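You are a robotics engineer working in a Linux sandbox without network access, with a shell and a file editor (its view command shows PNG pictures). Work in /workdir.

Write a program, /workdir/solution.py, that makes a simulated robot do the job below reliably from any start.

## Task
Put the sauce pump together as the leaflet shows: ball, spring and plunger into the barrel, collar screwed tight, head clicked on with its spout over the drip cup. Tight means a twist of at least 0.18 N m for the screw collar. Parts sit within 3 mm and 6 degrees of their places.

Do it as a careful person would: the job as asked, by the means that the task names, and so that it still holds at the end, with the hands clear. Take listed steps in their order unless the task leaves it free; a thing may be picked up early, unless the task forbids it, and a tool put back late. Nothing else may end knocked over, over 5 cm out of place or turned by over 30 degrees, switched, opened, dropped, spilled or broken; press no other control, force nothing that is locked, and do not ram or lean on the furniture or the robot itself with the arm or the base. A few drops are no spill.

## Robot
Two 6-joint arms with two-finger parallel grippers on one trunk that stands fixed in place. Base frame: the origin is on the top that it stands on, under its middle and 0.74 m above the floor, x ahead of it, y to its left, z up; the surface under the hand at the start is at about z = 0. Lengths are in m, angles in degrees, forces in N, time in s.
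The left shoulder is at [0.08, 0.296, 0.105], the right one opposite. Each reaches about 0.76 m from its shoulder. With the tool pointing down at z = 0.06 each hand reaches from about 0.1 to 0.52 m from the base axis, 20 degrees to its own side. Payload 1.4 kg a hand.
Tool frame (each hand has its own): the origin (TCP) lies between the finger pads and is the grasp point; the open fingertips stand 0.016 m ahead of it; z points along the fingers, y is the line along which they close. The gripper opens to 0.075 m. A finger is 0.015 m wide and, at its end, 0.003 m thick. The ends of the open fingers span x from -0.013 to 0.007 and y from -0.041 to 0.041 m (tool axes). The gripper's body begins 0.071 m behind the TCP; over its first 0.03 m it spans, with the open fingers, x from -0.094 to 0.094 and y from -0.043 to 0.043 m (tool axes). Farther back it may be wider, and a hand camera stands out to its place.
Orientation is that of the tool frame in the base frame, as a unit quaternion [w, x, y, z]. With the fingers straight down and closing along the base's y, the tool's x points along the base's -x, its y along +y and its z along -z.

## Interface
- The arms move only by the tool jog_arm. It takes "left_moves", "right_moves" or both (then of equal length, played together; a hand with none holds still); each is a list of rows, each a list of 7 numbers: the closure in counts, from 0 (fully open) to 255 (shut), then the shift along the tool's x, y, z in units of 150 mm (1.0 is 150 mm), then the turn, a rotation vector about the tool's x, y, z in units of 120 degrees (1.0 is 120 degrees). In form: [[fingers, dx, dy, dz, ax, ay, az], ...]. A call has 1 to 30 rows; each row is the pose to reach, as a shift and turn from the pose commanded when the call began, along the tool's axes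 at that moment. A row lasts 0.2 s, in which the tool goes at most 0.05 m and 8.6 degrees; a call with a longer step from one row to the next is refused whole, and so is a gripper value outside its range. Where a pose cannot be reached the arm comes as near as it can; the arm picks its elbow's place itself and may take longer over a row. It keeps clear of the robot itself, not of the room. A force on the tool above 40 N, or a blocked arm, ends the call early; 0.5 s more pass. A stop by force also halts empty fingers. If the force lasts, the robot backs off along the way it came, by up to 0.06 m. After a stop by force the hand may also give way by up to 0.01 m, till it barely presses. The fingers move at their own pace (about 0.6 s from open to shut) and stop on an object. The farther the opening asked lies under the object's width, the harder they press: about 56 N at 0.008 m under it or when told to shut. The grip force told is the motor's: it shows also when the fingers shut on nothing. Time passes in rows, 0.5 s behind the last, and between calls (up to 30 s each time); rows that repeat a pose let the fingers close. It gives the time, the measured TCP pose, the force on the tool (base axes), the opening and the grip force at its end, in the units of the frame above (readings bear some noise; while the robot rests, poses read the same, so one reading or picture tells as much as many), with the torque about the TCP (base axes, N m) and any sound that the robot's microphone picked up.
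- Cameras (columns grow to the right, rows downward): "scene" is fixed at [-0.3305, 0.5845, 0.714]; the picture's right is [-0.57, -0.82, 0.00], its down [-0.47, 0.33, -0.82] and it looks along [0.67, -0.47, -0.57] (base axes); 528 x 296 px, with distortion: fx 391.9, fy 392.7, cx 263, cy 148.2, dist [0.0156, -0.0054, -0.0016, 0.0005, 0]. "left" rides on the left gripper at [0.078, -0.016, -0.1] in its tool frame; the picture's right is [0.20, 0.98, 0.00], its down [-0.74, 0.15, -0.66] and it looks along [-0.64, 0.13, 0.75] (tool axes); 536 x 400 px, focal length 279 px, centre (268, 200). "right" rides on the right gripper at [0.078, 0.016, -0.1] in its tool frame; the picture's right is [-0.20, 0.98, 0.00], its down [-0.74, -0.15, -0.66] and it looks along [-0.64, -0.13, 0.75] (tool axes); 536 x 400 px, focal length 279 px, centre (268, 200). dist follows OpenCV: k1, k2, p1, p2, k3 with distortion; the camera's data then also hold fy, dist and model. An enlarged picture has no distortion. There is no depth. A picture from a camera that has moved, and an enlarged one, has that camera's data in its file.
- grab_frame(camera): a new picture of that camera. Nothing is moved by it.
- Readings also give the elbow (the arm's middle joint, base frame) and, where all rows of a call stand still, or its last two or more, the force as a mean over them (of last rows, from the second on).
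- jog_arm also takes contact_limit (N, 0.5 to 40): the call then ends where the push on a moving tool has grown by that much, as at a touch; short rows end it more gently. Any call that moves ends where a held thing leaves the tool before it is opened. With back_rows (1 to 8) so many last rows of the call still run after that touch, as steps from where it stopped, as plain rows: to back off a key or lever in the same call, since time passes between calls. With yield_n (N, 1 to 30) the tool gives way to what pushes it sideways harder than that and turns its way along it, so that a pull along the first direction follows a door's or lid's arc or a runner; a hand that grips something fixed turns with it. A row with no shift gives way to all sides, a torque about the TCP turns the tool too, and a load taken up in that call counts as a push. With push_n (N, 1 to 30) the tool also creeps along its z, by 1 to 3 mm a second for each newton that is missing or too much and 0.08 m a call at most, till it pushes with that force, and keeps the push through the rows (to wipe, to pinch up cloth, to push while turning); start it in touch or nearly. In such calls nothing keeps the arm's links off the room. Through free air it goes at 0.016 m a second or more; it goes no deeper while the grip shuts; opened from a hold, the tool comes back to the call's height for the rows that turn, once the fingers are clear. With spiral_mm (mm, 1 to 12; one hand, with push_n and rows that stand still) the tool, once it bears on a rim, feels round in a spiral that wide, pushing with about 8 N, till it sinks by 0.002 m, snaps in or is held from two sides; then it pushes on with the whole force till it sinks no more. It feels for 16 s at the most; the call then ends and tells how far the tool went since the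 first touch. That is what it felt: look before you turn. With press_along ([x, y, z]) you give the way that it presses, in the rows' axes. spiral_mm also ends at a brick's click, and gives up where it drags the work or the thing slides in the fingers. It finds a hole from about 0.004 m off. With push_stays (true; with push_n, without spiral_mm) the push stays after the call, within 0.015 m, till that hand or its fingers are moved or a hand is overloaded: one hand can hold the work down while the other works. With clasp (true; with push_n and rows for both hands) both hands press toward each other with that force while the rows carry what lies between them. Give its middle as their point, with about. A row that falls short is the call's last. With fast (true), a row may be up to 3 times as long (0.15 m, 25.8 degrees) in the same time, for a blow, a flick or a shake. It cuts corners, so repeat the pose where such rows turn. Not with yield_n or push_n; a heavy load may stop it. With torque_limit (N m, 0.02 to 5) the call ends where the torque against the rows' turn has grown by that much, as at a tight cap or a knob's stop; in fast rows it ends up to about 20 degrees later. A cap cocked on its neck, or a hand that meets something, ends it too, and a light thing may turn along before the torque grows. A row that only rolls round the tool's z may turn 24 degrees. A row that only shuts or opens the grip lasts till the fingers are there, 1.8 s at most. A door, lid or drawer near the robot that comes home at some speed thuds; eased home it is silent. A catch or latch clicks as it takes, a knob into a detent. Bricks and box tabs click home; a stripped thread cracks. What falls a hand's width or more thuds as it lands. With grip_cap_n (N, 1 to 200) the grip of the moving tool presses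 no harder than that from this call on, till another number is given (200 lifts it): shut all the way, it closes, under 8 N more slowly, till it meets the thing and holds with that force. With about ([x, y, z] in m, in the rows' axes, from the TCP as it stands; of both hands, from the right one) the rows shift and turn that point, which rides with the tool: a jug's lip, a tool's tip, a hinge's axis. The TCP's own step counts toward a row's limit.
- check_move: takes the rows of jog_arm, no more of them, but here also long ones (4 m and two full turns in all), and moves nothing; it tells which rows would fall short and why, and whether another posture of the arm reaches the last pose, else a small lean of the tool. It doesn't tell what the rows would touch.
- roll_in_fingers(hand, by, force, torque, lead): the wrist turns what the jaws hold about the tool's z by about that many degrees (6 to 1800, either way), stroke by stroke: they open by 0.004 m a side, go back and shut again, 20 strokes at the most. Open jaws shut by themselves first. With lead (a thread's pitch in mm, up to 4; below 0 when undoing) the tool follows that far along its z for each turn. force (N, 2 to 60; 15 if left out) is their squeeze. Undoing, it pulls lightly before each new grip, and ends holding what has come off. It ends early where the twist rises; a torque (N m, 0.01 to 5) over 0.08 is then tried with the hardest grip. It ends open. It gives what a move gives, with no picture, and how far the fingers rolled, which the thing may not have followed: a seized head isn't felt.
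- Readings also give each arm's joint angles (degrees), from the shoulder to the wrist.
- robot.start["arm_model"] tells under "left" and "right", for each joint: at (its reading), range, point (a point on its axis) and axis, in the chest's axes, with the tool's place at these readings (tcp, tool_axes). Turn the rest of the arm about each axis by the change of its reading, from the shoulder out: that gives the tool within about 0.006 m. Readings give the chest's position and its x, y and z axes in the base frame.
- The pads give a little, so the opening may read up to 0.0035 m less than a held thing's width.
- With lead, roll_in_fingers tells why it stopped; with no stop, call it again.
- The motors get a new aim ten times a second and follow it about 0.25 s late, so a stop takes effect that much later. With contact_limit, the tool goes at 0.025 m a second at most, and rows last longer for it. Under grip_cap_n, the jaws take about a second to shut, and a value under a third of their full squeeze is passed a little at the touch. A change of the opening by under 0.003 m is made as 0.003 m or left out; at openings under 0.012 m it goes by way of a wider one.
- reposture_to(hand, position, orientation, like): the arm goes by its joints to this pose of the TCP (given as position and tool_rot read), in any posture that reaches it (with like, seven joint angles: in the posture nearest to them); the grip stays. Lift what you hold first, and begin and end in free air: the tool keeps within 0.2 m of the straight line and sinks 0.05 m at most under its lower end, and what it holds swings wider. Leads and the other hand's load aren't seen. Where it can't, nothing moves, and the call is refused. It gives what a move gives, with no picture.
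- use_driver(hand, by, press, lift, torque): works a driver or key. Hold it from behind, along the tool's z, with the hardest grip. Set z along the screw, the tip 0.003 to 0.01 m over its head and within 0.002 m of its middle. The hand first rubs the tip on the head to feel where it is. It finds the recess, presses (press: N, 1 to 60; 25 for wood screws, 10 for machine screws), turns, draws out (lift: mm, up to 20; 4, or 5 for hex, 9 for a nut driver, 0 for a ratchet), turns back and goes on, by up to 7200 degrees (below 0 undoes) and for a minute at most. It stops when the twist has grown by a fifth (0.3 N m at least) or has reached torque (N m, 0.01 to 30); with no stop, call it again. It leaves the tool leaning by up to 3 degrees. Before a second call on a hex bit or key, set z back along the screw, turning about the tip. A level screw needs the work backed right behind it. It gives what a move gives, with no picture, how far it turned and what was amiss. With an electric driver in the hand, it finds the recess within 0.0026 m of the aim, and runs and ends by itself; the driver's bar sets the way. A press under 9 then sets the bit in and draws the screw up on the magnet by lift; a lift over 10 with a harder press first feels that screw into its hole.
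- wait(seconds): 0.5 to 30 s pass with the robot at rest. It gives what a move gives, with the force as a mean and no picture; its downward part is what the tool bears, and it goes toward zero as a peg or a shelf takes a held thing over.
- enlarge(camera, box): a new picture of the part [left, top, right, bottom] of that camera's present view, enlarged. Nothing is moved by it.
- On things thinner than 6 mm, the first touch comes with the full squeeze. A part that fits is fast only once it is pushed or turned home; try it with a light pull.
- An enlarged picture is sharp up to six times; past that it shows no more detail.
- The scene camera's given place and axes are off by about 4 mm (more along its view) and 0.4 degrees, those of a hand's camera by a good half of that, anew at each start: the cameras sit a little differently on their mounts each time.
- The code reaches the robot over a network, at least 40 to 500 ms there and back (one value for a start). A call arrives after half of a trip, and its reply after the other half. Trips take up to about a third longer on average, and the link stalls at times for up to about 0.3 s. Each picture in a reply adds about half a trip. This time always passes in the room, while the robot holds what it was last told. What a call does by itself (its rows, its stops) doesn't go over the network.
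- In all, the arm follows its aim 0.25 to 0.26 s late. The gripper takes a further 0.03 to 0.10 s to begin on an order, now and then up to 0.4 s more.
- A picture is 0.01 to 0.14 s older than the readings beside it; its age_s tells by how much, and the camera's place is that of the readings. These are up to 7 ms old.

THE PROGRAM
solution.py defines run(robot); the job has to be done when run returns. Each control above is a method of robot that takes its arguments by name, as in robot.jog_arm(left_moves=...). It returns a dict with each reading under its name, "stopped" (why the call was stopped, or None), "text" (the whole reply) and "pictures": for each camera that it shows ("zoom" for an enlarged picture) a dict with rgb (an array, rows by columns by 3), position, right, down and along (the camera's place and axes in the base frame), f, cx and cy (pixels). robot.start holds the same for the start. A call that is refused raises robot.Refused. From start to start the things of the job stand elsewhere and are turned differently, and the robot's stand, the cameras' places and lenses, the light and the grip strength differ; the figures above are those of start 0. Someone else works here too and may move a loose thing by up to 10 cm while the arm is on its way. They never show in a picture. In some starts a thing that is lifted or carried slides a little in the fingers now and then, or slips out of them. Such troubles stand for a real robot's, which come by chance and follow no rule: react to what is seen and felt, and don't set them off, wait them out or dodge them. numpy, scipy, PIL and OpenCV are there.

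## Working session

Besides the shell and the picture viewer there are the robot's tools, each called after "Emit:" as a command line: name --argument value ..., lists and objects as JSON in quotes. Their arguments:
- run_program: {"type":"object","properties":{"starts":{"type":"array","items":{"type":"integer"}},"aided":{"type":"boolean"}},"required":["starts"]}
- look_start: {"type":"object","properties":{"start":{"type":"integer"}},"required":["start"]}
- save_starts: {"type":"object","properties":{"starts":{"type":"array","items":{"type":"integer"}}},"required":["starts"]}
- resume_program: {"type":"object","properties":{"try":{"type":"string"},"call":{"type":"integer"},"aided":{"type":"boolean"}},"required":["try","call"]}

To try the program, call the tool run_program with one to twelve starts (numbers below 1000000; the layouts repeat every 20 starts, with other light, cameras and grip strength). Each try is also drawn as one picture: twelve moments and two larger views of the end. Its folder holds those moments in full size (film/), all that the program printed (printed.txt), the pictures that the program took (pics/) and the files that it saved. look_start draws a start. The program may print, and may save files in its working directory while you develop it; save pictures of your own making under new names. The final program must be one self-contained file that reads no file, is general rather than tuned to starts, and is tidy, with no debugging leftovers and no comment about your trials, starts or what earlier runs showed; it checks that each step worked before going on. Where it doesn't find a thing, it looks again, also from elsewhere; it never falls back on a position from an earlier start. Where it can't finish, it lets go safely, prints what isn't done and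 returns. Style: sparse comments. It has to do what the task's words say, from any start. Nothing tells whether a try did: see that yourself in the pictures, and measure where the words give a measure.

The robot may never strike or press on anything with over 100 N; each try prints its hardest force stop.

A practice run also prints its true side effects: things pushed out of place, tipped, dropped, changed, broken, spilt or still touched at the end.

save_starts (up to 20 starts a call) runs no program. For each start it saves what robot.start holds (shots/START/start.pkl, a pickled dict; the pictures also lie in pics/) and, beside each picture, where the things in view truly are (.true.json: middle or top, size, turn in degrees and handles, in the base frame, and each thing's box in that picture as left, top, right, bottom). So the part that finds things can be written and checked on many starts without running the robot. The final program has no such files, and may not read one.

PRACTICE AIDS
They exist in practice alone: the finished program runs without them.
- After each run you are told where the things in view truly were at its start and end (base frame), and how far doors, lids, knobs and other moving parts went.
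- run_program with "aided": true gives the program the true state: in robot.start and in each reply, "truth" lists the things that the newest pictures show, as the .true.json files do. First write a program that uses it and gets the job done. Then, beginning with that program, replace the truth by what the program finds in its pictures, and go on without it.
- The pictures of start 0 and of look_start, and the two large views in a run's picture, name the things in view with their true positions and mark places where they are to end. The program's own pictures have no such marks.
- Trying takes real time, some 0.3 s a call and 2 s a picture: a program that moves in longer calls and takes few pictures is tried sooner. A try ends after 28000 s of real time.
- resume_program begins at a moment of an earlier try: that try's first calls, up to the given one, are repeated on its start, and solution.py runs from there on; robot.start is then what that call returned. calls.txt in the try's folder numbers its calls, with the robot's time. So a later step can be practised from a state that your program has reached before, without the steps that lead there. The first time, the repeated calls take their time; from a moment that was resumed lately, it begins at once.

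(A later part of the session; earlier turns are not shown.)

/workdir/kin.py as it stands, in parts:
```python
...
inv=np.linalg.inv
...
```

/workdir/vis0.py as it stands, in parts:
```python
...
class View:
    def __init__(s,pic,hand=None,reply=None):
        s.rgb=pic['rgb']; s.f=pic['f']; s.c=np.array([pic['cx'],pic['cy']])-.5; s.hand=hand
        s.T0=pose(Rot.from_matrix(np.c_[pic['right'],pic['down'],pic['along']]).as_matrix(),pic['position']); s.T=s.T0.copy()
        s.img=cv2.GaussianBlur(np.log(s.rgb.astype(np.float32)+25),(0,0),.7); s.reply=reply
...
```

View /workdir/v/a.png

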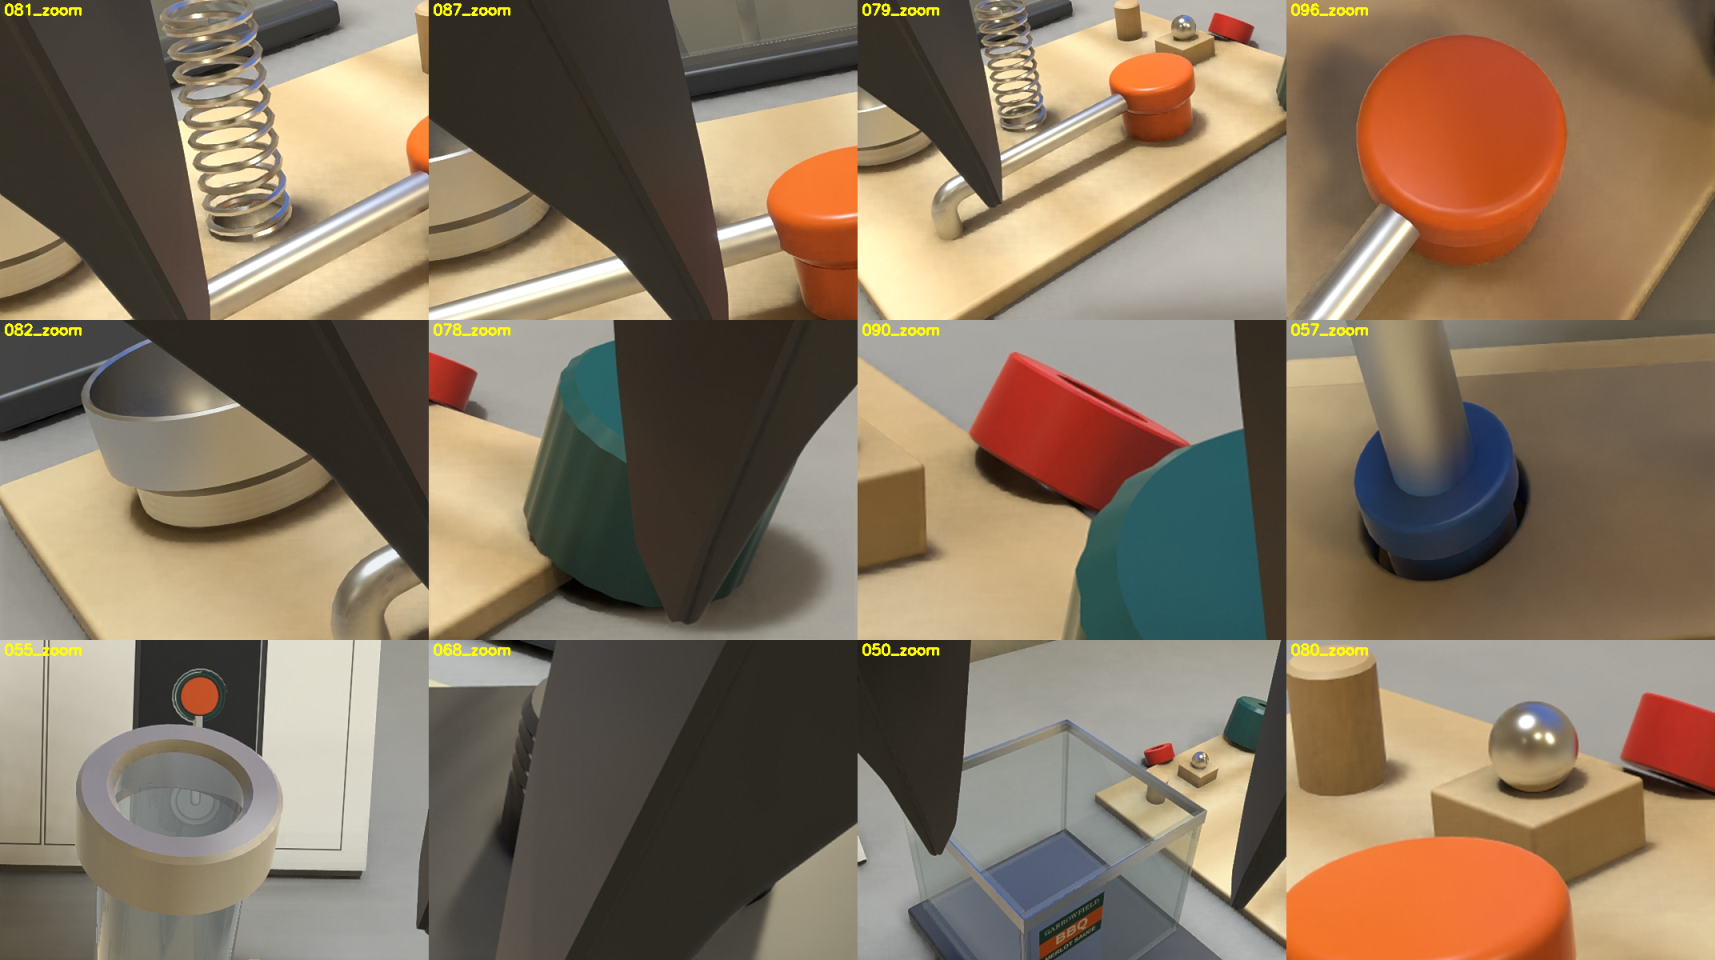

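```bash
mkdir -p /workdir/src /workdir/old && cd /workdir && mv t[0-9]*.py e1.py e2.py old/ && cat > src/a_geom.py <<'E'
"""Puts the sauce pump together, guided by the two hand cameras.

Edge models of the parts are fitted to the pictures; the same fit calibrates the arms.
Lengths are in metres and angles in radians, except that shapes are drawn up in millimetres.
"""
import itertools
from functools import lru_cache

import cv2
import numpy as np
from numpy.linalg import inv, norm
from scipy.spatial import ConvexHull
from scipy.spatial.transform import Rotation

MM = 0.001
DEG = np.pi / 180
UP = np.array([0.0, 0.0, 1.0])


class Setback(Exception):
    """A step that did not work out."""


# ---------------------------------------------------------------- geometry

def unit(v):
    return v / (norm(v, axis=-1, keepdims=True) + 1e-12)


def rot(vector):
    return Rotation.from_rotvec(np.array(vector, float)).as_matrix()


def rx(a):
    c, s = np.cos(a), np.sin(a)
    return np.array([[1, 0, 0], [0, c, -s], [0, s, c]])


def ry(a):
    c, s = np.cos(a), np.sin(a)
    return np.array([[c, 0, s], [0, 1, 0], [-s, 0, c]])


def rz(a):
    c, s = np.cos(a), np.sin(a)
    return np.array([[c, -s, 0], [s, c, 0], [0, 0, 1]])


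def pose(R=np.eye(3), p=(0, 0, 0)):
    T = np.zeros(np.shape(R)[:-2] + (4, 4))
    T[..., :3, :3], T[..., :3, 3], T[..., 3, 3] = R, p, 1
    return T


def shift(*p):
    return pose(p=p)


def apply(T, points):
    return np.asarray(points) @ T[:3, :3].T + T[:3, 3]


def twisted(T, step):
    """T shifted by step[:3] and turned about its own origin by step[3:], both in base axes."""
    return pose(rot(step[..., 3:]) @ T[..., :3, :3], T[..., :3, 3] + step[..., :3])


def between(A, B):
    """The step for which twisted(A, step) is B."""
    return np.r_[B[:3, 3] - A[:3, 3], Rotation.from_matrix(B[:3, :3] @ A[:3, :3].T).as_rotvec()]


def about(point, R):
    return pose(R, point - R @ point)


def spread(level, height, tilt, yaw):
    """Standard deviations of a step, from millimetres and degrees."""
    return np.array([level * MM, level * MM, height * MM, tilt * DEG, tilt * DEG, yaw * DEG])


def swing(a, b):
    """The smallest rotation that takes direction a to direction b."""
    axis = np.cross(a, b)
    return rot(unit(axis) * np.arctan2(norm(axis), np.dot(a, b)))


def lean(T):
    return np.arccos(np.clip(T[2, 2], -1, 1))


def heading(v):
    return np.arctan2(v[1], v[0])


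def wrap(angle, period=2 * np.pi):
    return (angle + period / 2) % period - period / 2


def line(A, B, length=0.02, angle=6 * DEG):
    step = between(A, B)
    n = int(max(1, np.ceil(norm(step[:3]) / length), np.ceil(norm(step[3:]) / angle)))
    return [twisted(A, step * i / n) for i in range(1, n + 1)]


# ---------------------------------------------------------------- kinematics

SIDE = {"left": 1, "right": -1}
SHOULDER = {hand: np.array([0.06, 0.3 * side, 0.105]) for hand, side in SIDE.items()}
LOWEST = np.array([-148, -88, -88, -88, -88, -118]) * DEG
HIGHEST = np.array([173, 118, 85, 88, 88, 118]) * DEG
LINKS = [(rz, 2, (0, 0, 0)), (ry, 1, (0.02, 0, 0)), (ry, 1, (0, 0, 0.264)),
         (ry, 1, (0.245, 0, 0.06)), (rz, 2, (0.074, 0, 0)), (rx, 0, (0, 0, 0))]
MASSES = [(0, (0, 0, 0)), (1.4, (0, 0, 0.13)), (1.0, (0.12, 0, 0.05)),
          (0.45, (0.06, 0, 0)), (0.4, (0.03, 0, 0)), (0.7, (0.08, 0, 0))]
TOOL = pose(ry(90 * DEG), (0.1663, 0, -0.044))


def frames(hand, q):
    """The frames of the six links and of the tool."""
    T, found = pose(p=SHOULDER[hand]), []
    for (turn, _, offset), angle in zip(LINKS, q):
        T = T @ pose(turn(angle), offset)
        found.append(T)
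    return found + [T @ TOOL]


def forward(hand, q):
    return frames(hand, q)[-1]


def joints_for(hand, T):
    """The joint angles that reach the tool pose T, or None."""
    R = T[:3, :3] @ TOOL[:3, :3].T
    wrist = T[:3, 3] - R @ TOOL[:3, 3] - SHOULDER[hand]
    M = rz(-heading(wrist)) @ R
    pitch = np.arctan2(-M[2, 0], M[0, 0])
    out = np.hypot(*wrist[:2]) - 0.02 - 0.074 * np.cos(pitch)
    up = wrist[2] + 0.074 * np.sin(pitch)
    a, b, d = 0.264, np.hypot(0.245, 0.06), np.hypot(out, up)
    if not a - b < d < a + b:
        return None
    shoulder = np.arctan2(out, up) - np.arccos((a * a + d * d - b * b) / (2 * a * d))
    elbow = np.pi - np.arccos((a * a + b * b - d * d) / (2 * a * b)) - np.arctan2(0.245, 0.06)
    return np.array([heading(wrist), shoulder, elbow, pitch - shoulder - elbow,
                     np.arcsin(np.clip(M[1, 0], -1, 1)), np.arctan2(-M[1, 2], M[1, 1])])


def joint_room(q):
    return -1 if q is None else min((q - LOWEST).min(), (HIGHEST - q).min())


def gravity_torques(links):
    centres = [apply(T, centre) for T, (_, centre) in zip(links, MASSES)]
    torques = np.zeros(6)
    for i, (_, axis, _) in enumerate(LINKS):
        lever = sum(MASSES[k][0] * (centres[k] - links[i][:3, 3]) for k in range(i, 6))
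        torques[i] = 9.81 * (lever[0] * links[i][1, axis] - lever[1] * links[i][0, axis])
    return torques


def pointing(azimuth, tilt):
    """Fingers down, then swung by tilt toward the azimuth; they close level."""
    return rz(azimuth) @ ry(np.pi - tilt)


E
cat > src/b_shapes.py <<'E'
# ---------------------------------------------------------------- shapes

class Solid:
    """A convex body."""

    def __init__(self, corners, opaque):
        hull = ConvexHull(corners)
        self.corners, self.faces, self.opaque = corners[hull.vertices], corners[hull.simplices], opaque
        self.planes = np.unique(hull.equations.round(6), axis=0)
        self.middle = (corners.min(0) + corners.max(0)) / 2
        self.radius = norm(corners - self.middle, axis=1).max()

    def distance(self, points):
        return (points @ self.planes[:, :3].T + self.planes[:, 3]).max(1)

    def hides(self, eye, rays, margin):
        slope = rays @ self.planes[:, :3].T + 1e-12
        t = (margin - self.planes[:, :3] @ eye - self.planes[:, 3]) / slope
        return np.where(slope < 0, t, 0).max(1, initial=0) < np.where(slope > 0, t, 1).min(1, initial=1)

    def surface(self, spacing):
        points = [self.corners]
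        for face in self.faces:
            n = int(norm(face - np.roll(face, 1, 0), axis=1).max() / spacing * 2) + 1
            points.append(np.array([(i, j, n - i - j) for i in range(n + 1) for j in range(n + 1 - i)]) @ face / n)
        points = np.vstack(points)
        _, first = np.unique((points / spacing).round(), axis=0, return_index=True)
        return points[first]


def circle(radius, z, count=24, at=(0, 0)):
    a = np.arange(count) * 2 * np.pi / count
    return np.c_[at[0] + radius * np.cos(a), at[1] + radius * np.sin(a), np.full(count, z)]


class Shape:
    """Edges to look for, coloured spots and convex solids.

    An edge sample holds a point, a direction, a radius (for the outline of something round)
    and whether it can be expected to show from any side.
    """
    SPACING = 1.0

    def __init__(self, colour=None):
        self.edges, self.solids, self.colour = np.zeros((0, 8)), [], colour
        self.spots = np.zeros((0, 3))

    def curve(self, points, radius=0, plain=True):
        points = np.array(points, float)
        run = np.r_[0, np.cumsum(norm(np.diff(points, axis=0), axis=1))]
        at = np.linspace(0, run[-1], int(run[-1] / self.SPACING) + 2)
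        points = np.stack([np.interp(at, run, c) for c in points.T], 1) * MM
        for r in {radius, -radius}:
            tail = np.tile([r * MM, plain], (len(at) - 1, 1))
            samples = np.c_[(points[1:] + points[:-1]) / 2, unit(np.diff(points, axis=0)), tail]
            self.edges = np.vstack([self.edges, samples])
        return self

    def loop(self, points, plain=True):
        return self.curve([*points, points[0]], 0, plain)

    def ring(self, radius, z, at=(0, 0), plain=True):
        return self.loop(circle(radius, z, 96, at), plain)

    def rectangle(self, x, y, z, plain=True):
        return self.loop([(x[0], y[0], z), (x[1], y[0], z), (x[1], y[1], z), (x[0], y[1], z)], plain)

    def solid(self, corners, opaque=True):
        self.solids.append(Solid(np.array(corners, float) * MM, opaque))
        return self

    def block(self, x, y, z, opaque=True):
        return self.solid(list(itertools.product(x, y, z)), opaque)

    def bar(self, a, b, radius, opaque=True, sides=24):
        rim = circle(radius, 0, sides) @ swing(UP, unit(np.subtract(b, a) + 1e-6)).T
        return self.solid(np.vstack([rim + a, rim + b]), opaque)

    def box(self, x, y, z):
        for corner in itertools.product(x, y):
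            self.curve([(*corner, z[0]), (*corner, z[1])], plain=False)
        return self.rectangle(x, y, z[1]).rectangle(x, y, z[0], plain=False).block(x, y, z)

    def rod(self, a, b, radius, opaque=True):
        return self.curve([a, b], radius).bar(a, b, radius, opaque)

    def drum(self, radius, z, at=(0, 0), bevel=0, opaque=True):
        self.curve([(*at, z[0]), (*at, z[1] - bevel)], radius).ring(radius, z[0], at, plain=False)
        self.ring(radius - bevel / 2, z[1] - bevel / 2, at)
        levels = [(radius, z[0]), (radius, z[1] - bevel), (radius - bevel, z[1])]
        return self.solid(np.vstack([circle(r, h, at=at) for r, h in levels]), opaque)

    def paint(self, points):
        self.spots = np.vstack([self.spots, np.array(points) * MM])
        return self

    def finish(self, spacing=4):
        self.edges = self.edges[np.argsort(np.arange(len(self.edges)) * 0.618034 % 1)]
        self.plain = self.edges[self.edges[:, 7] > 0].astype(np.float32)
        self.corners = np.vstack([s.corners for s in self.solids])
        self.skin = np.vstack([s.surface(spacing * MM) for s in self.solids])
        self.middle = (self.corners.min(0) + self.corners.max(0)) / 2
        self.radius = norm(self.corners - self.middle, axis=1).max()
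        return self


BOARD_HALF, BOARD_TOP = np.array([85, 115]) * MM, 9 * MM
SEAT = np.array([0, -101, 8]) * MM
RACK_HOLES = {"barrel": np.array([42, 60.5, 11]) * MM, "plunger": np.array([-42, 60.5, 21]) * MM}
BALL_REST = np.array([0, 80, 20]) * MM


def board_shape():
    grid = list(itertools.product((-75, -25, 25, 75), (-105, -35, 35, 105), (9,)))
    return Shape("wood").box((-85, 85), (-115, 115), (0, 9)).paint(grid)


def jar_shape():
    half = (-55.5, 55.5)
    jar = Shape("dark").box((-62, 62), (-137.4, 61.4), (0, 11.7)).ring(23, 11.7, (0, -101))
    jar.rectangle(half, half, 108).rectangle(half, half, 100, plain=False).block(half, half, (11.7, 108), False)
    return jar.paint(list(itertools.product((-50, 0, 50), (-128, -70, -30, 40), (11.7,))))


def lid_shape():
    lid = Shape("dark").box((-57, 57), (-57, 57), (9, 12.3)).block((-51, 51), (-51, 51), (0, 9))
    lid.drum(19.6, (12.3, 34)).ring(15.8, 34)
    return lid.paint(list(itertools.product((-48, -20, 20, 48), (-48, -20, 20, 48), (12.3,))))


def spring_shape():
    turns = np.linspace(0, 11, 400)
    height = np.interp(turns, (0, 1, 10, 11), (1, 3, 57, 59))
    coil = np.c_[10 * np.cos(2 * np.pi * turns), 10 * np.sin(2 * np.pi * turns), height]
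    spring = Shape("busy").curve(coil, 1.0).bar((0, 0, 0), (0, 0, 60), 11, opaque=False)
    return spring.paint([(0, 0, z) for z in range(4, 60, 4)])


def ball_shape():
    ball = Shape()
    for a in np.arange(12) * 15 * DEG:
        for axis in np.eye(3):
            d = rot(axis * a) @ np.roll(axis, 1) * 0.1
            ball.curve([(0, 0, 7) - d, (0, 0, 7) + d], 7)
    return ball.solid(np.vstack([circle(6.9 * np.sin(a), 7 + 6.9 * np.cos(a), 12) for a in np.arange(7) * 30 * DEG]))


def head_shape():
    head = Shape("orange").drum(16, (0, 18)).drum(19, (18, 28), bevel=2)
    head.rod((0, -19, 21), (0, -93, 19), 4).rod((0, -102, 12), (0, -103, 4), 4)
    return head.bar((0, -93, 19), (0, -102, 12), 4).paint(np.vstack([circle(13, 28, 10), circle(4, 28, 3)]))


def leaflet_shape():
    face = [(-210, 0, 0), (210, 0, 0), (210, 120, 265), (-210, 120, 265)]
    return Shape("paper").loop(face).solid(face + [(-210, 193, 0), (210, 193, 0)])


@lru_cache(None)
def shape_of(name):
    return {
        "left board": lambda: board_shape().box((-75, 75), (35.5, 85.5), (9, 39))
        .ring(16, 39, (42, 60.5)).ring(12.4, 39, (-42, 60.5)),
        "right board": lambda: board_shape().box((-11.8, 11.8), (68.2, 91.8), (9, 21.3))
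        .drum(7, (9, 31), (-48, 80), bevel=2),
        "leaflet": leaflet_shape,
        "jar": jar_shape,
        "lid": lid_shape,
        "barrel": lambda: Shape().drum(15, (0, 105), opaque=False).drum(19.5, (105, 119), bevel=1).ring(13.6, 119),
        "ball": ball_shape,
        "spring": spring_shape,
        "plunger": lambda: Shape("blue").drum(10, (0, 21.4)).drum(11.5, (21.4, 29)).drum(6, (29, 99))
        .drum(4.5, (99, 113), bevel=2).paint(circle(9, 29, 8)),
        "collar": lambda: Shape("teal").drum(25.7, (0, 36), bevel=3).ring(6.8, 36).paint(circle(17, 36, 12)),
        "ring": lambda: Shape("red").drum(13, (0, 12)).ring(6.6, 12).paint(circle(10, 12, 12)),
        "head": head_shape,
        "cup": lambda: Shape().drum(21, (0, 11)).drum(26, (11, 30)).ring(24.6, 30, plain=False),
    }[name]().finish(10 if name in ("left board", "right board", "leaflet", "jar") else 4)


# The camera's side of a finger and its slanted far side; y counts outward from the pad.
FINGER_EDGE = np.array([(7.7, 22.7, -53.2), (7.9, 6.3, -14.4), (7.8, 1.4, 12.9)])
FINGER_BACK = np.array([(2.5, -0.4, 13.8), (-3.3, -0.7, 12.5), (-15.8, -0.7, -1.5),
                        (-30, 0, -17.7), (-47.5, 1, -37.7)])


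@lru_cache(None)
def finger_shape(side):
    tip = [(7, 0, 16), (7, 3, 16), (-4, 0, 16), (-4, 3, 16), (-14, 0, 3), (-14, 3, 3),
           (8, 0, -14), (8, 6.5, -14), (-27, 0, -14), (-27, 5, -14)]
    root = tip[6:] + [(8, 0, -60), (8, 23, -60), (8, 23, -53), (-68, 0, -60), (-68, 14, -60), (-30, 23, -60)]
    flip = np.array([1, side, 1])
    finger = Shape().solid(tip * flip).solid(root * flip).curve(FINGER_EDGE * flip).curve(FINGER_BACK * flip)
    if side < 0:
        finger.block((-30, 8), (-26, 37), (-69, -60)).block((-94, -30), (-26, 0), (-69, -60))
    else:
        finger.block((-30, 8), (0, 26), (-69, -60)).block((-94, -30), (-37, 26), (-69, -60))
    return finger.finish(5)


@lru_cache(None)
def palm_shape(side):
    palm = Shape().block((-94, 8), (-45, 45), (-100, -69)).bar((-44, 0, -100), (-44, 0, -166), 33, sides=12)
    camera = np.array(list(itertools.product((-18, 18), (-18, 18), (-26, 2)))) @ ry(-41 * DEG).T
    palm.solid(camera + (78.4, -16.2 * side, -100.5), opaque=False)
    return palm.bar((-14, 0, -128), (80, -16 * side, -122), 14, opaque=False, sides=8).finish(10)


@lru_cache(None)
def link_shape(index):
    bars = {0: [((0, 0, -105), (0, 0, 35), 56)],
            1: [((0, 0, 0), (0, 0, 264), 32), ((0, -42, 264), (0, 42, 264), 36)],
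            2: [((0, 0, 0), (45, 0, 60), 32), ((45, 0, 60), (245, 0, 60), 28), ((245, -42, 60), (245, 42, 60), 34)],
            3: [((0, 0, 0), (74, 0, 0), 34), ((74, 0, -35), (74, 0, 75), 34)]}[index]
    link = Shape()
    for a, b, radius in bars:
        link.bar(a, b, radius, sides=10)
    return link.finish(20)


def hand_bodies(hand, tool, width):
    fingers = [(finger_shape(side), tool @ shift(0, side * width / 2, 0)) for side in (1, -1)]
    return fingers + [(palm_shape(SIDE[hand]), tool)]


def link_bodies(hand, q):
    return [(link_shape(i), T) for i, T in enumerate(frames(hand, q)[:4])]


def hidden(eye, points, bodies, margin):
    """Which of the points lie behind one of the (shape, pose) bodies."""
    result = np.zeros(len(points), bool)
    for shape, T in bodies:
        back = inv(T)
        origin = apply(back, eye)
        rays = (points - eye) @ T[:3, :3]
        lengths = norm(rays, axis=1) + 1e-9
        for solid in shape.solids:
            if solid.opaque:
                offset = solid.middle - origin
                along = np.clip(rays @ offset / lengths, 0, lengths)
                near = offset @ offset - 2 * along * (rays @ offset) / lengths + along ** 2 < (solid.radius + 0.003) ** 2
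                near &= ~result
                result[near] = solid.hides(origin, rays[near], margin)
    return result


def gap(points, bodies, far=0.03):
    """The least distance from the points to the bodies, up to far."""
    least = far
    low, high = points.min(0), points.max(0)
    for shape, T in bodies:
        middle = apply(T, shape.middle)
        if norm(np.maximum(0, np.maximum(low - middle, middle - high))) < shape.radius + least:
            local = (points - T[:3, 3]) @ T[:3, :3]
            squares = (local * local).sum(1)
            for solid in shape.solids:
                near = squares - 2 * local @ solid.middle < (solid.radius + far) ** 2 - solid.middle @ solid.middle
                if near.any():
                    least = min(least, solid.distance(local[near]).min())
    return least


E
cat > src/c_vision.py <<'E'
# ---------------------------------------------------------------- pictures

def ramp(x, low, high):
    return np.clip((x - low) / (high - low), 0, 1)


class Image:
    """One picture of a shot, as log brightness relative to the table's grey."""
    DIRECTIONS = 8

    def __init__(self, shot, picture):
        self.shot, self.f = shot, float(picture["f"])
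        self.centre = np.array([picture["cx"], picture["cy"]]) - 0.5
        self.rgb = np.asarray(picture["rgb"])
        self.size = np.array(self.rgb.shape[1::-1])
        self.log = cv2.GaussianBlur(np.log(self.rgb.astype(np.float32) + 25), (0, 0), 0.7)
        self.cache = {}

    def project(self, points):
        local = (points - self.shot.camera[:3, 3]) @ self.shot.camera[:3, :3]
        return self.centre + self.f * local[..., :2] / np.maximum(local[..., 2:], 1e-3)

    def contains(self, points, border=4):
        pixels = self.project(points)
        return ((pixels > border) & (pixels < self.size - 1 - border)).all(-1)

    def rays(self, cell):
        u, v = np.meshgrid(*(np.arange(cell / 2, n, cell) - c for n, c in zip(self.size, self.centre + 0.5)))
        return np.dstack([u / self.f, v / self.f, np.ones_like(u)]) @ self.shot.camera[:3, :3].T

    def open_view(self):
        """1 where the robot does not block the view."""
        if "open" not in self.cache:
            rays, eye = self.rays(4), self.shot.camera[:3, 3]
            blocked = hidden(eye, eye + 0.6 * rays.reshape(-1, 3), self.shot.robot_bodies(), 2 * MM)
            blocked = cv2.dilate(blocked.reshape(rays.shape[:2]).astype(np.uint8), np.ones((2, 2)))
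            self.cache["open"] = 1 - cv2.resize(blocked, tuple(self.size), interpolation=cv2.INTER_NEAREST)
        return self.cache["open"]

    def edge_strength(self):
        gx, gy = (cv2.Sobel(self.log, cv2.CV_32F, *order, scale=0.25) for order in ((1, 0), (0, 1)))
        gx, gy = (np.dstack([g.mean(2), 2 * (g - g.mean(2, keepdims=True))]) for g in (gx, gy))
        xx, yy, xy = (gx * gx).sum(2), (gy * gy).sum(2), (gx * gy).sum(2)
        power = np.hypot(xx - yy, 2 * xy)
        return power / (power + 0.07 ** 2), np.arctan2(2 * xy, xx - yy) / 2 + np.pi / 2

    def colour_share(self, colour):
        r, g, b = (self.log - self.shot.arm.grey).transpose(2, 0, 1)
        if colour == "busy":
            return ramp(cv2.GaussianBlur(self.edge_strength()[0], (0, 0), 2.5), 0.25, 0.7) * ramp(abs(r - g), 0.4, 0.25)
        return {"wood": ramp(r - b, 0.15, 0.35) * ramp(r - g, 0.5, 0.35),
                "paper": ramp(r - b, 0.03, 0.12) * ramp(g, -0.3, -0.1),
                "dark": ramp(g, -0.15, -0.55) * ramp(abs(r - g), 0.35, 0.2) * ramp(r - b, 0.4, 0.2),
                "blue": ramp(b - r, 0.35, 0.7) * ramp(b - g, 0.1, 0.3),
                "teal": ramp(g - r, 0.15, 0.4) * ramp(b - g, 0.35, 0.2),
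                "red": ramp(r - g, 0.45, 0.75) * ramp(g - b, 0.35, 0.2),
                "orange": ramp(r - g, 0.25, 0.45) * ramp(g - b, 0.15, 0.35)}[colour]

    def layer(self, kind, level):
        """Evidence for edges by direction, or for a colour, in cells of 2**level pixels."""
        if (kind, level) not in self.cache:
            cell, free = 2 ** level, self.open_view()

            def shrink(a, pool):
                a = cv2.dilate(a, np.ones((cell, cell)), anchor=(0, 0)) if pool else cv2.blur(a, (cell, cell), anchor=(0, 0))
                return a[::cell, ::cell]

            seen = shrink(free.astype(np.float32), False)
            if kind == "seen":
                layers = [seen]
            elif kind == "edges":
                strength, angle = self.edge_strength()
                layers = []
                for k in range(self.DIRECTIONS):
                    off = abs(wrap(angle - k * np.pi / self.DIRECTIONS, np.pi))
                    pooled = shrink((strength * free * ramp(off, 26 * DEG, 12 * DEG)).astype(np.float32), True)
                    pooled = cv2.GaussianBlur(pooled, (0, 0), 0.7) - 0.7 * cv2.GaussianBlur(pooled, (0, 0), 4)
                    layers.append(pooled * seen)
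            else:
                layers = [shrink((self.colour_share(kind) * free).astype(np.float32), False) - 0.6 * seen]
            self.cache[kind, level] = np.pad(np.array(layers, np.float16), ((0, 0), (1, 1), (1, 1)))
        return self.cache[kind, level]

    def sample(self, kind, level, local, channel=0):
        layer, cell = self.layer(kind, level), 2 ** level
        scale = np.float32(self.f / cell) / np.maximum(local[:, 2], 0.01)
        u, v = (np.clip(local[:, i] * scale + np.float32((self.centre[i] + 0.5) / cell + 1), 0, layer.shape[2 - i] - 1)
                for i in (0, 1))
        return layer[channel, v.astype(np.int32), u.astype(np.int32)].sum(1, dtype=np.float32)

    def evidence(self, shape, poses, blur, count):
        """For each pose: the sums of edge and of colour evidence, and of how much of each is in view."""
        T = (inv(self.shot.camera) @ poses).astype(np.float32)
        middle = T[:, :3, :3] @ shape.middle + T[:, :3, 3]
        slack = shape.radius + middle[:, 2:] * self.size / 2 / self.f
        off = middle[:, :2] - middle[:, 2:] * (self.size / 2 - self.centre) / self.f
        near = (abs(off) < slack).all(1) & (middle[:, 2] > 0.03) & (norm(middle, axis=1) < 0.48)
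        sums = np.zeros((4, len(poses)), np.float32)
        if near.any():
            R, origin = T[near, :3, :3], T[near, :3, 3:]
            level = int(np.clip(np.log2(blur * self.f / np.median(middle[near, 2])).round(), 0, 5))
            edges = shape.plain[:count]
            P, D = R @ edges[:, :3].T + origin, R @ edges[:, 3:6].T
            side = np.cross(D, P, axis=1)
            P += side * (edges[:, 6] / (norm(side, axis=1, keepdims=True) + np.float32(1e-9)))
            direction = np.rint(np.arctan2(side[:, 0], -side[:, 1]) * np.float32(self.DIRECTIONS / np.pi))
            sums[0, near] = self.sample("edges", level, P, direction.astype(np.int32) % self.DIRECTIONS) / len(edges)
            sums[1, near] = self.sample("seen", level, P) / len(edges)
            if len(shape.spots):
                P = R @ shape.spots.T.astype(np.float32) + origin
                sums[2, near] = self.sample(shape.colour, level, P) / len(shape.spots)
                sums[3, near] = self.sample("seen", level, P) / len(shape.spots)
        return sums

    def visible_edges(self, shape, T, bodies, robot):
        """The edge samples of a shape that this picture should show."""
        eye = self.shot.camera[:3, 3]
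        spacing = max(5 * norm(apply(T, shape.middle) - eye) / self.f, 1.2 * MM)
        edges = shape.edges[:max(40, int(len(shape.edges) * Shape.SPACING * MM / spacing))]
        edges = edges[self.contains(outline(edges, T, eye)[0])]
        points = outline(edges, T, eye)[0]
        keep = ~hidden(eye, points, robot, 1.5 * MM)
        keep[keep] = ~hidden(eye, points[keep], bodies, -0.35 * MM)
        return edges[keep]

    def find_edges(self, edges, T, reach):
        """For each sample: its point, its normal, the way to the best edge nearby, its clarity, the pixel size."""
        points, along, normal = outline(edges, T, self.shot.camera[:3, 3])
        pixel = 1e-4 / norm(self.project(points + 1e-4 * normal) - self.project(points), axis=1)
        pixel = np.maximum(pixel, 0.1 * MM)
        width = np.maximum(reach / pixel, 1.2)
        half = int(min(2.2 * width.max(), 60)) + 2
        steps = np.arange(-half - 2, half + 3)
        profile = 0
        for side in (-1.2, 0, 1.2):
            offsets = steps[:, None] * normal[:, None] + side * along[:, None]
            at = self.project(points[:, None] + offsets * pixel[:, None, None]).astype(np.float32)
            profile = profile + cv2.remap(self.log, at, None, cv2.INTER_LINEAR, borderMode=cv2.BORDER_REPLICATE) / 3
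        slope = profile[:, 2:] - profile[:, :-2]
        grey = slope.mean(2, keepdims=True)
        strength = np.sqrt(grey[..., 0] ** 2 + 4 * ((slope - grey) ** 2).sum(2))
        inner, steps = strength[:, 1:-1], steps[2:-2]
        merit = ((inner >= strength[:, :-2]) & (inner >= strength[:, 2:])) * inner / (inner + 0.1)
        best = (merit * np.exp(-0.5 * (steps / width[:, None]) ** 2)).argmax(1)
        a, b, c = (strength[np.arange(len(best)), best + i] for i in range(3))
        way = steps[best] + np.clip(0.5 * (a - c) / np.minimum(a - 2 * b + c, -1e-6), -0.5, 0.5)
        return points, normal, way * pixel, b * b / (b * b + 0.05 ** 2), pixel


def outline(edges, T, eye):
    """Points, directions and normals of edge samples as seen from the eye."""
    points, along = apply(T, edges[:, :3]), edges[:, 3:6] @ T[:3, :3].T
    normal = np.cross(along, points - eye)
    distance = norm(normal, axis=1, keepdims=True) + 1e-9
    normal, radius = normal / distance, edges[:, 6:7]
    return points + normal * radius / np.sqrt(np.maximum(1 - (radius / distance) ** 2, 0.5)), along, normal


class Shot:
    """What one hand's camera saw from one place."""
    DOUBT = spread(0.4, 0.4, 0.12, 0.12)

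    def __init__(self, arm, other, picture):
        self.arm, self.q, self.width = arm, arm.q, arm.width
        self.other_bodies = other.bodies()
        axes = Rotation.from_matrix(np.c_[picture["right"], picture["down"], picture["along"]])
        self.reading = pose(axes.as_matrix(), picture["position"])
        self.residue = np.zeros(6)
        self.images = [Image(self, picture)]
        self.place()

    def place(self):
        self.camera = twisted(self.arm.truly(self.reading, self.q) @ self.arm.camera_error(), self.residue)

    def tool(self):
        return self.camera @ inv(self.arm.mount)

    def robot_bodies(self):
        return hand_bodies(self.arm.hand, self.tool(), self.width) + self.other_bodies


def likeness(images, shape, poses, blur, count=60):
    """How well each of the poses explains the images."""
    edges, edges_seen, colour, colour_seen = sum(image.evidence(shape, poses, blur, count) for image in images)
    slack = 0.25 * min(len(images), 4)
    return edges / (edges_seen + slack) + 0.4 * colour / (colour_seen + slack)


def climb(merit, deviation, blurs, rng, count=300):
    """Cross-entropy search for the step with the greatest merit(steps, blur)."""
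    mean, covariance = np.zeros(len(deviation)), np.diag(deviation ** 2)
    for blur in blurs:
        steps = rng.multivariate_normal(mean, covariance, count)
        steps[0] = mean
        merits = merit(steps, blur) - 0.002 * ((steps / deviation) ** 2).sum(1)
        elite = steps[np.argsort(-merits)[:count // 12]]
        mean, covariance = elite.mean(0), np.cov(elite.T) * 1.2 + 0.1 * covariance
    return mean


E
```

```text
(no output)
```

```bash
cd /workdir && python3 - <<'E'
s=open('src/c_vision.py').read()
s=s.replace('''    """How well each of the poses explains the images."""
    edges, edges_seen, colour, colour_seen = sum(image.evidence(shape, poses, blur, count) for image in images)
''','''    """How well each of the poses explains the images; poses may be a function of the image."""
    edges, edges_seen, colour, colour_seen = sum(
        image.evidence(shape, poses(image) if callable(poses) else poses, blur, count) for image in images)
''')
open('src/c_vision.py','w').write(s)
s=open('src/b_shapes.py').read()
s=s.replace("(210, 120, 265), (-210, 120, 265)]","(210, 134, 265), (-210, 134, 265)]").replace('''    return Shape("paper").loop(face).solid(face + [(-210, 193, 0), (210, 193, 0)])''','''    spots = [(x, z * 134 / 265, z) for x in (-203, 203) for z in range(10, 260, 30)] + [(x, 3, 6) for x in range(-180, 200, 30)]
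    return Shape("paper").loop(face).solid(face + [(-210, 193, 0), (210, 193, 0)]).paint(spots)''')
open('src/b_shapes.py','w').write(s)
E
cat > src/d_model.py <<'E'
# ---------------------------------------------------------------- where the arms truly are

class ArmModel:
    """Turns an arm's readings into true poses.

    The errors are a step of the camera, offsets and sag of the joints and a step of the arm's foot.
    """
    DOUBT = np.r_[spread(7, 7, 3, 3), np.full(6, 0.6 * DEG), 0.002, 0.003, 0.008, 0.008, spread(1.5, 1.5, 0.25, 0.25)]

    def __init__(self, hand, start):
        self.hand = hand
        self.errors, self.knowledge = np.zeros(len(self.DOUBT)), np.diag(self.DOUBT ** -2)
        self.grey = np.full(3, np.log(180), np.float32)
        self.read(start)
        picture = start["pictures"][hand]
        axes = Rotation.from_matrix(np.c_[picture["right"], picture["down"], picture["along"]])
        self.stated_mount = inv(self.reading) @ pose(axes.as_matrix(), picture["position"])
        self.mount = self.stated_mount.copy()

    def read(self, reply):
        w, x, y, z = reply[self.hand + "_tool_rot"]
        self.reading = pose(Rotation.from_quat([x, y, z, w]).as_matrix(), reply[self.hand + "_position"])
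        a, side = np.array(reply[self.hand + "_joint angles"]) * DEG, SIDE[self.hand]
        self.q = np.array([-side * a[0], a[1], a[3] - np.pi / 2, a[4], side * (a[5] - np.pi / 2), -side * a[6]])
        self.width = reply[self.hand + "_gripper_width"]
        self.force = np.array(reply[self.hand + "_wrist_force"])
        self.torque = np.array(reply[self.hand + "_torque"])

    def true_camera(self, reading, q, errors=None):
        errors = self.errors if errors is None else errors
        links = frames(self.hand, q)
        bent = q + errors[6:12] + np.r_[0, errors[12:16], 0] * gravity_torques(links)
        foot = twisted(pose(p=SHOULDER[self.hand]), errors[16:]) @ pose(p=-SHOULDER[self.hand])
        return foot @ forward(self.hand, bent) @ inv(links[-1]) @ reading @ twisted(np.eye(4), errors[:6])

    def sensitivity(self, reading, q):
        base = self.true_camera(reading, q)
        nudges = self.errors + 1e-5 * np.eye(len(self.errors))
        return np.array([between(base, self.true_camera(reading, q, errors)) for errors in nudges]).T / 1e-5

    def true_tool(self, reading, q):
        return self.true_camera(reading @ self.stated_mount, q) @ inv(self.mount)

    def tool(self):
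        return self.true_tool(self.reading, self.q)

    def correction(self, q):
        """The true tool pose in the frame of the read one."""
        reading = forward(self.hand, q)
        return inv(reading) @ self.true_tool(reading, q)

    def bodies(self):
        return hand_bodies(self.hand, self.tool(), self.width) + link_bodies(self.hand, self.q)

    def fit_mount(self, shots):
        """Finds the camera's place on the hand from the outlines of the fingers."""
        for reach in np.array([4, 4, 3, 2, 1.5, 1, 0.7, 0.5]) * MM:
            rows = []
            for shot in shots:
                tool = shot.tool()
                for finger, T in hand_bodies(self.hand, tool, shot.width)[:2]:
                    edges = finger.edges[:70]
                    edges = edges[shot.images[0].contains(apply(T, edges[:, :3]))]
                    _, normal, way, clarity, _ = shot.images[0].find_edges(edges, T, reach)
                    rows.append(np.c_[-normal @ tool[:3, :3], way, clarity])
            rows = np.vstack(rows)
            J, way, step = rows[:, :3], rows[:, 3], np.zeros(3)
            for _ in range(5):
                weight = rows[:, 4] / (1 + ((way - J @ step) / (reach / 3)) ** 2)
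                step = np.linalg.solve((J.T * weight) @ J + np.eye(3), (J.T * weight) @ way)
            self.mount[:3, 3] += step

    def fit_grey(self, shots):
        """Takes the commonest colour on the bench as the table's grey."""
        colours = []
        for shot in shots:
            image, eye = shot.images[0], shot.camera[:3, 3]
            rays = image.rays(4)
            hits = eye - rays * eye[2] / np.minimum(rays[..., 2:], -1e-3)
            on_bench = (abs(hits[..., 0] - 0.3) < 0.25) & (abs(hits[..., 1]) < 0.55)
            colours.append(image.log[2::4, 2::4][on_bench & (image.open_view()[2::4, 2::4] > 0)])
        colours = np.vstack(colours)
        grey = np.median(colours[colours[:, 0] - colours[:, 2] < np.median(colours[:, 0] - colours[:, 2])], 0)
        for _ in range(6):
            off = colours - grey
            grey = np.median(colours[(abs(off[:, 0] - off[:, 2]) < 0.07) & (abs(off[:, 1]) < 0.35)], 0)
        self.grey = grey.astype(np.float32)


E
python3 - <<'E'
s=open('/workdir/src/c_vision.py').read()
s=s.replace("twisted(self.arm.truly(self.reading, self.q) @ self.arm.camera_error(), self.residue)","twisted(self.arm.true_camera(self.reading, self.q), self.residue)")
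open('/workdir/src/c_vision.py','w').write(s)
E
cat > src/e_scene.py <<'E'
# ---------------------------------------------------------------- the things on the bench

BOARDS = ("left board", "right board")
PARTS = ("lid", "barrel", "ball", "spring", "plunger", "collar", "ring", "head", "cup")
LOOSE = spread(3, 3, 5, 5)
FLAT = spread(3, 0.1, 0.05, 3)


def turns(step, span=360):
    return [rz(a * DEG) for a in range(0, span, step)]


def leaning(tilt, step, span=360):
    return [R @ ry(tilt * DEG) for R in turns(step, span)]


ATTITUDES = {
    "left board": [rz(a * DEG) for a in range(-114, -60, 6)],
    "right board": [rz(a * DEG) for a in range(-114, -60, 6)],
    "leaflet": [rz(a * DEG) for a in range(-105, -74, 3)],
    "jar": turns(6),
    "lid": turns(10, 90),
    "barrel": [np.eye(3)] + leaning(21, 30) + leaning(88, 10),
    "ball": [np.eye(3)],
    "spring": [np.eye(3)] + leaning(90, 20, 180),
    "plunger": [np.eye(3)] + leaning(93, 10),
    "collar": [np.eye(3)] + leaning(17, 45),
    "ring": [np.eye(3)] + leaning(30, 45) + leaning(90, 45, 180),
    "head": turns(10),
    "cup": [np.eye(3)] + leaning(22, 45),
}


class Scene:
    """The poses of the things, and the fitting that keeps them up to date."""

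    def __init__(self):
        self.poses, self.support = {}, {}
        self.rng = np.random.default_rng(0)

    def bodies(self, *without):
        return [(shape_of(name), T) for name, T in self.poses.items() if name not in without]

    def floor(self, x, y):
        height = np.zeros(np.shape(x))
        for T in (self.poses[name] for name in BOARDS if name in self.poses):
            dx, dy = x - T[0, 3], y - T[1, 3]
            inside = (abs(dx * T[0, 0] + dy * T[1, 0]) < BOARD_HALF[0]) & (abs(dx * T[0, 1] + dy * T[1, 1]) < BOARD_HALF[1])
            height[inside] = BOARD_TOP
        return height

    def resting(self, name, R, places):
        """The poses in which the thing, turned by R, rests with its middle over the places."""
        shape = shape_of(name)
        points = shape.skin @ R.T
        points = points[points[:, 2] < points[:, 2].min() + BOARD_TOP]
        points = points[np.argsort(points[:, 2])][::1 + len(points) // 40]
        places = places - (R @ shape.middle)[:2]
        floor = self.floor(places[:, :1] + points[:, 0], places[:, 1:] + points[:, 1]) * (name in PARTS)
        return pose(np.broadcast_to(R, (len(places), 3, 3)), np.c_[places, (floor - points[:, 2]).max(1)])

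    def homes(self, name):
        """The rests that the boards have for the thing."""
        if name in RACK_HOLES:
            return [self.poses["left board"] @ pose(p=RACK_HOLES[name])]
        return [self.poses["right board"] @ pose(p=BALL_REST)] if name == "ball" else []

    def fits_in(self, name, T):
        shape = shape_of(name)
        others = self.bodies(name, *BOARDS)
        return name not in PARTS or gap(apply(T, shape.skin), others, 0.005) > -4 * MM

    def polish(self, images, name, T, deviation, blurs):
        """The best pose near T, and its merit."""
        shape = shape_of(name)
        centred, back = T @ pose(p=shape.middle), pose(p=-shape.middle)
        step = climb(lambda steps, blur: likeness(images, shape, twisted(centred, steps) @ back, blur, 100),
                     deviation, np.array(blurs) * MM, self.rng, 200)
        T = twisted(centred, step) @ back
        return T, likeness(images, shape, T[None], blurs[-1] * MM, 400)[0]

    def candidates(self, images, name, x_range, y_range, count):
        """The likeliest resting poses within the area, well apart from each other."""
        shape = shape_of(name)
        step = np.clip(shape.radius / 7, 4 * MM, 12 * MM)
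        places = np.stack(np.meshgrid(np.arange(*x_range, step), np.arange(*y_range, step)), -1).reshape(-1, 2)
        poses = np.vstack([self.resting(name, R, places) for R in ATTITUDES[name]])
        merit = np.concatenate([likeness(images, shape, part, 1.2 * step, 16)
                                for part in np.array_split(poses, 1 + len(poses) // 8000)])
        poses = poses[np.argsort(-merit)[:4000]]
        poses = poses[np.argsort(-likeness(images, shape, poses, step, 100))]
        found = []
        marks = poses[:, :3, :3] @ shape.corners[::5].T + poses[:, :3, 3:]
        marks = np.c_[marks.min(2), marks.max(2), poses[:, :3, 1 if name in ("jar", "head") else 2] * 0.02]
        while len(poses) and len(found) < count:
            if self.fits_in(name, poses[0]):
                found.append(poses[0])
            apart = abs(marks - marks[0]).max(1) > 2.2 * step
            poses, marks = poses[apart], marks[apart]
        return found

    def search(self, shots, name, x_range=(0.08, 0.52), y_range=(-0.5, 0.52)):
        """Looks for the thing all over the area; returns the best pose and its merit."""
        images = [shot.images[0] for shot in shots]
        deviation = spread(3, 2.5, 6, 5) if name in PARTS else spread(6, 0.1, 0.1, 3)
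        if name == "spring":
            deviation[5] = 90 * DEG
        found = self.homes(name) + self.candidates(images, name, x_range, y_range, 6)
        found = [self.polish(images, name, T, deviation, (5, 4, 3, 2, 2, 1.5)) for T in found]
        return max(found, key=lambda item: item[1], default=(None, 0))

    def adjust(self, shots, free, reaches, fixed=(), learn=False):
        """Fits the free things (name: deviations), the shots and the arms' errors to the edges in the pictures."""
        arms = list({shot.arm.hand: shot.arm for shot in shots}.values())
        sizes = [len(arm.errors) for arm in arms] + [6] * (len(shots) + len(free))
        ends = np.cumsum(sizes)
        slot = {key: np.arange(end - size, end) for key, size, end in zip([*arms, *shots, *free], sizes, ends)}
        prior = np.zeros((ends[-1], ends[-1]))
        for key, at in slot.items():
            prior[np.ix_(at, at)] = key.knowledge if key in arms else np.diag((free[key] if key in free else Shot.DOUBT) ** -2)
        moved = np.zeros(ends[-1])
        for shot in shots:
            moved[slot[shot]] = shot.residue
        names, samples = [*free, *fixed], {}
        for round_, reach in enumerate(np.array(reaches) * MM):
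            terms, tally = [], {name: np.zeros(2) for name in names}
            for shot in shots:
                chain, robot = shot.arm.sensitivity(shot.reading, shot.q), shot.robot_bodies()
                for image, name in itertools.product(shot.images, names):
                    T = self.poses[name]
                    if round_ % 3 == 0:
                        samples[image, name] = image.visible_edges(shape_of(name), T, self.bodies(), robot)
                    edges = samples[image, name]
                    if len(edges) < 4:
                        continue
                    points, normal, way, clarity, pixel = image.find_edges(edges, T, reach)
                    J = -np.c_[normal, np.cross(points - shot.camera[:3, 3], normal)]
                    J, at = np.c_[J @ chain, J], np.r_[slot[shot.arm], slot[shot]]
                    if name in free:
                        J, at = np.c_[J, normal, np.cross(points - T[:3, 3], normal)], np.r_[at, slot[name]]
                    noise = np.hypot(0.7 * pixel, 0.3 * MM)
                    terms.append((at, J, way, clarity / (1.5 * noise) ** 2, np.maximum(reach / 2.5, noise)))
                    tally[name] += (clarity * (abs(way) < 1.3 * noise)) @ edges[:, 7], edges[:, 7].sum()
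            step = np.zeros(len(moved))
            for _ in range(4):
                H, g = prior.copy(), -prior @ moved
                for at, J, way, weight, scale in terms:
                    weighted = J.T * (weight / (1 + ((way - J @ step[at]) / scale) ** 2) ** 2)
                    H[np.ix_(at, at)] += weighted @ J
                    g[at] += weighted @ way
                step = np.linalg.solve(H, g)
            moved += step
            for arm in arms:
                arm.errors = arm.errors + step[slot[arm]]
            for shot in shots:
                shot.residue = moved[slot[shot]]
                shot.place()
            for name in free:
                self.poses[name] = twisted(self.poses[name], step[slot[name]])
        self.support.update({name: (good / max(seen, 1), seen) for name, (good, seen) in tally.items()})
        for arm in arms:
            if learn:
                arm.knowledge = inv(inv(H)[np.ix_(slot[arm], slot[arm])])

    def find_board(self, shots, name):
        """Finds a board together with the gross error of the camera that looks at it."""
        images, shape = [shot.images[0] for shot in shots], shape_of(name)
        y_range = (0.09, 0.42) if name == "left board" else (-0.36, 0.02)
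        best = (-1, None, None)
        for T in self.candidates(images, name, (0.2, 0.4), y_range, 3):
            def merit(steps, blur):
                boards = twisted(T, steps[:, 6:] @ np.eye(6)[[0, 1, 5]])
                undo = inv(twisted(np.eye(4), steps[:, :6]))
                return likeness(images, shape, lambda i: i.shot.camera @ undo @ inv(i.shot.camera) @ boards, blur, 120)

            deviation = np.r_[spread(5, 5, 2.5, 2.5), 0.015, 0.015, 4 * DEG]
            step = climb(merit, deviation, np.array([16, 14, 12, 10, 8, 7, 6, 5, 4, 4]) * MM, self.rng, 600)
            best = max(best, (merit(step[None], 4 * MM)[0], step, T), key=lambda item: item[0])
        _, step, T = best
        self.poses[name] = twisted(T, step[6:] @ np.eye(6)[[0, 1, 5]])
        shots[0].arm.errors[:6] = step[:6]
        for shot in shots:
            shot.place()
        self.adjust(shots, {name: FLAT * [4, 4, 1, 1, 1, 1]}, (6, 4, 3, 2, 1.5))


E
cat > build.py <<'E'
import glob,sys
def source(upto='z'):
    return ''.join(open(f).read() for f in sorted(glob.glob('/workdir/src/*.py')) if f.split('/')[-1][0]<=upto)
if __name__=='__main__':
    s=source().rstrip()+'\n'
    for extra in sys.argv[1:]: s+='\n\n'+open(extra).read()
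    open('/workdir/solution.py','w').write(s); print(len(s.splitlines()),'lines')
E
cat > dev.py <<'E'
import os; os.environ['OPENBLAS_NUM_THREADS']='1'
import build,pickle,glob,time,sys
exec(compile(build.source(),'sol','exec'))
np.set_printoptions(precision=2,suppress=True,linewidth=170)
NAMES={'sauce pump jar':'jar','square pump lid':'lid','pump barrel':'barrel','valve ball':'ball','pump spring':'spring','pump plunger':'plunger','portion ring':'ring','drip cup':'cup','screw collar':'collar','spout head':'head','left pump board':'left board','right pump board':'right board','sauce pump leaflet':'leaflet'}
def load(run):
    run=glob.glob(f'/workdir/runs/{run}')[0]; log=pickle.load(open(run+'/log.pkl','rb'))
    for i,(n,a,r) in enumerate(log):
        for c,p in r['pictures'].items():
            f=f'{run}/pics/{i:03d}_{c}.png'
            if os.path.exists(f): p['rgb']=cv2.imread(f)[...,::-1].copy()
    return log
def truths(log):
    t={}
    for n,a,r in log:
        for x in r.get('truth',[]):
            if x['name'] in NAMES: t[NAMES[x['name']]]=x
    return t
def survey_shots(k):
    log=load(f'00[67]_start{k}'); arms={h:ArmModel(h,log[0][2]) for h in SIDE}; shots={h:[] for h in SIDE}
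    for i,(n,a,r) in enumerate(log):
        if 'left_position' in r:
            for A in arms.values(): A.read(r)
        for h in SIDE:
            if h in r['pictures']: shots[h].append(Shot(arms[h],arms['left' if h=='right' else 'right'],r['pictures'][h]))
    return arms,shots,truths(log)
def offby(scene,name,t):
    T=scene.poses[name]; c=apply(T,shape_of(name).middle)
    return (c-t[name]['centre'])*1000, np.degrees(lean(T))-t[name]['tilt']
def draw(image,scene,names=None,scale=1,poses=None):
    im=cv2.resize(image.rgb[...,::-1],None,fx=scale,fy=scale,interpolation=cv2.INTER_CUBIC); poses=poses or scene.poses
    for n in names or poses:
        e=image.visible_edges(shape_of(n),poses[n],[(shape_of(k),T) for k,T in poses.items()],image.shot.robot_bodies())
        for u in (image.project(outline(e,poses[n],image.shot.camera[:3,3])[0])+.5)*scale-.5: cv2.circle(im,(int(u[0]*8),int(u[1]*8)),6,(0,255,0),-1,cv2.LINE_AA,3)
    return im[::-1,::-1].copy()
def show(ims,cols=4,scale=1):
    ims=list(ims)
    while len(ims)%cols: ims.append(np.zeros_like(ims[0]))
    cv2.imwrite('/workdir/v/a.png',cv2.resize(np.vstack([np.hstack(ims[i:i+cols]) for i in range(0,len(ims),cols)]),None,fx=scale,fy=scale,interpolation=cv2.INTER_AREA))
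E
cat > u1.py <<'E'
from dev import *
for k in map(int,sys.argv[1:]):
    t0=time.time(); arms,shots,t=survey_shots(k); S=Scene()
    for h in SIDE:
        arms[h].fit_mount(shots[h]); arms[h].fit_grey(shots[h]); S.find_board(shots[h],h+' board')
        print(k,h,'mount',(arms[h].mount-arms[h].stated_mount)[:3,3]*1000,'grey',np.exp(arms[h].grey)-25,'err',arms[h].errors[:3]*1000,np.degrees(arms[h].errors[3:6]),offby(S,h+' board',t)[0],np.round(S.support[h+' board'],2),round(time.time()-t0,1))
show([draw(s.images[0],S) for h in SIDE for s in shots[h]],4,.75)
E
python3 u1.py 0 13
```

```text
Traceback (most recent call last):
  File "/workdir/u1.py", line 3, in <module>
    t0=time.time(); arms,shots,t=survey_shots(k); S=Scene()
                                 ~~~~~~~~~~~~^^^
  File "/workdir/dev.py", line 25, in survey_shots
    if h in r['pictures']: shots[h].append(Shot(arms[h],arms['left' if h=='right' else 'right'],r['pictures'][h]))
                                           ~~~~^^^^^^^^^^^^^^^^^^^^^^^^^^^^^^^^^^^^^^^^^^^^^^^^^^^^^^^^^^^^^^^^^^
  File "sol", line 599, in __init__
  File "sol", line 444, in __init__
KeyError: 'rgb'
```

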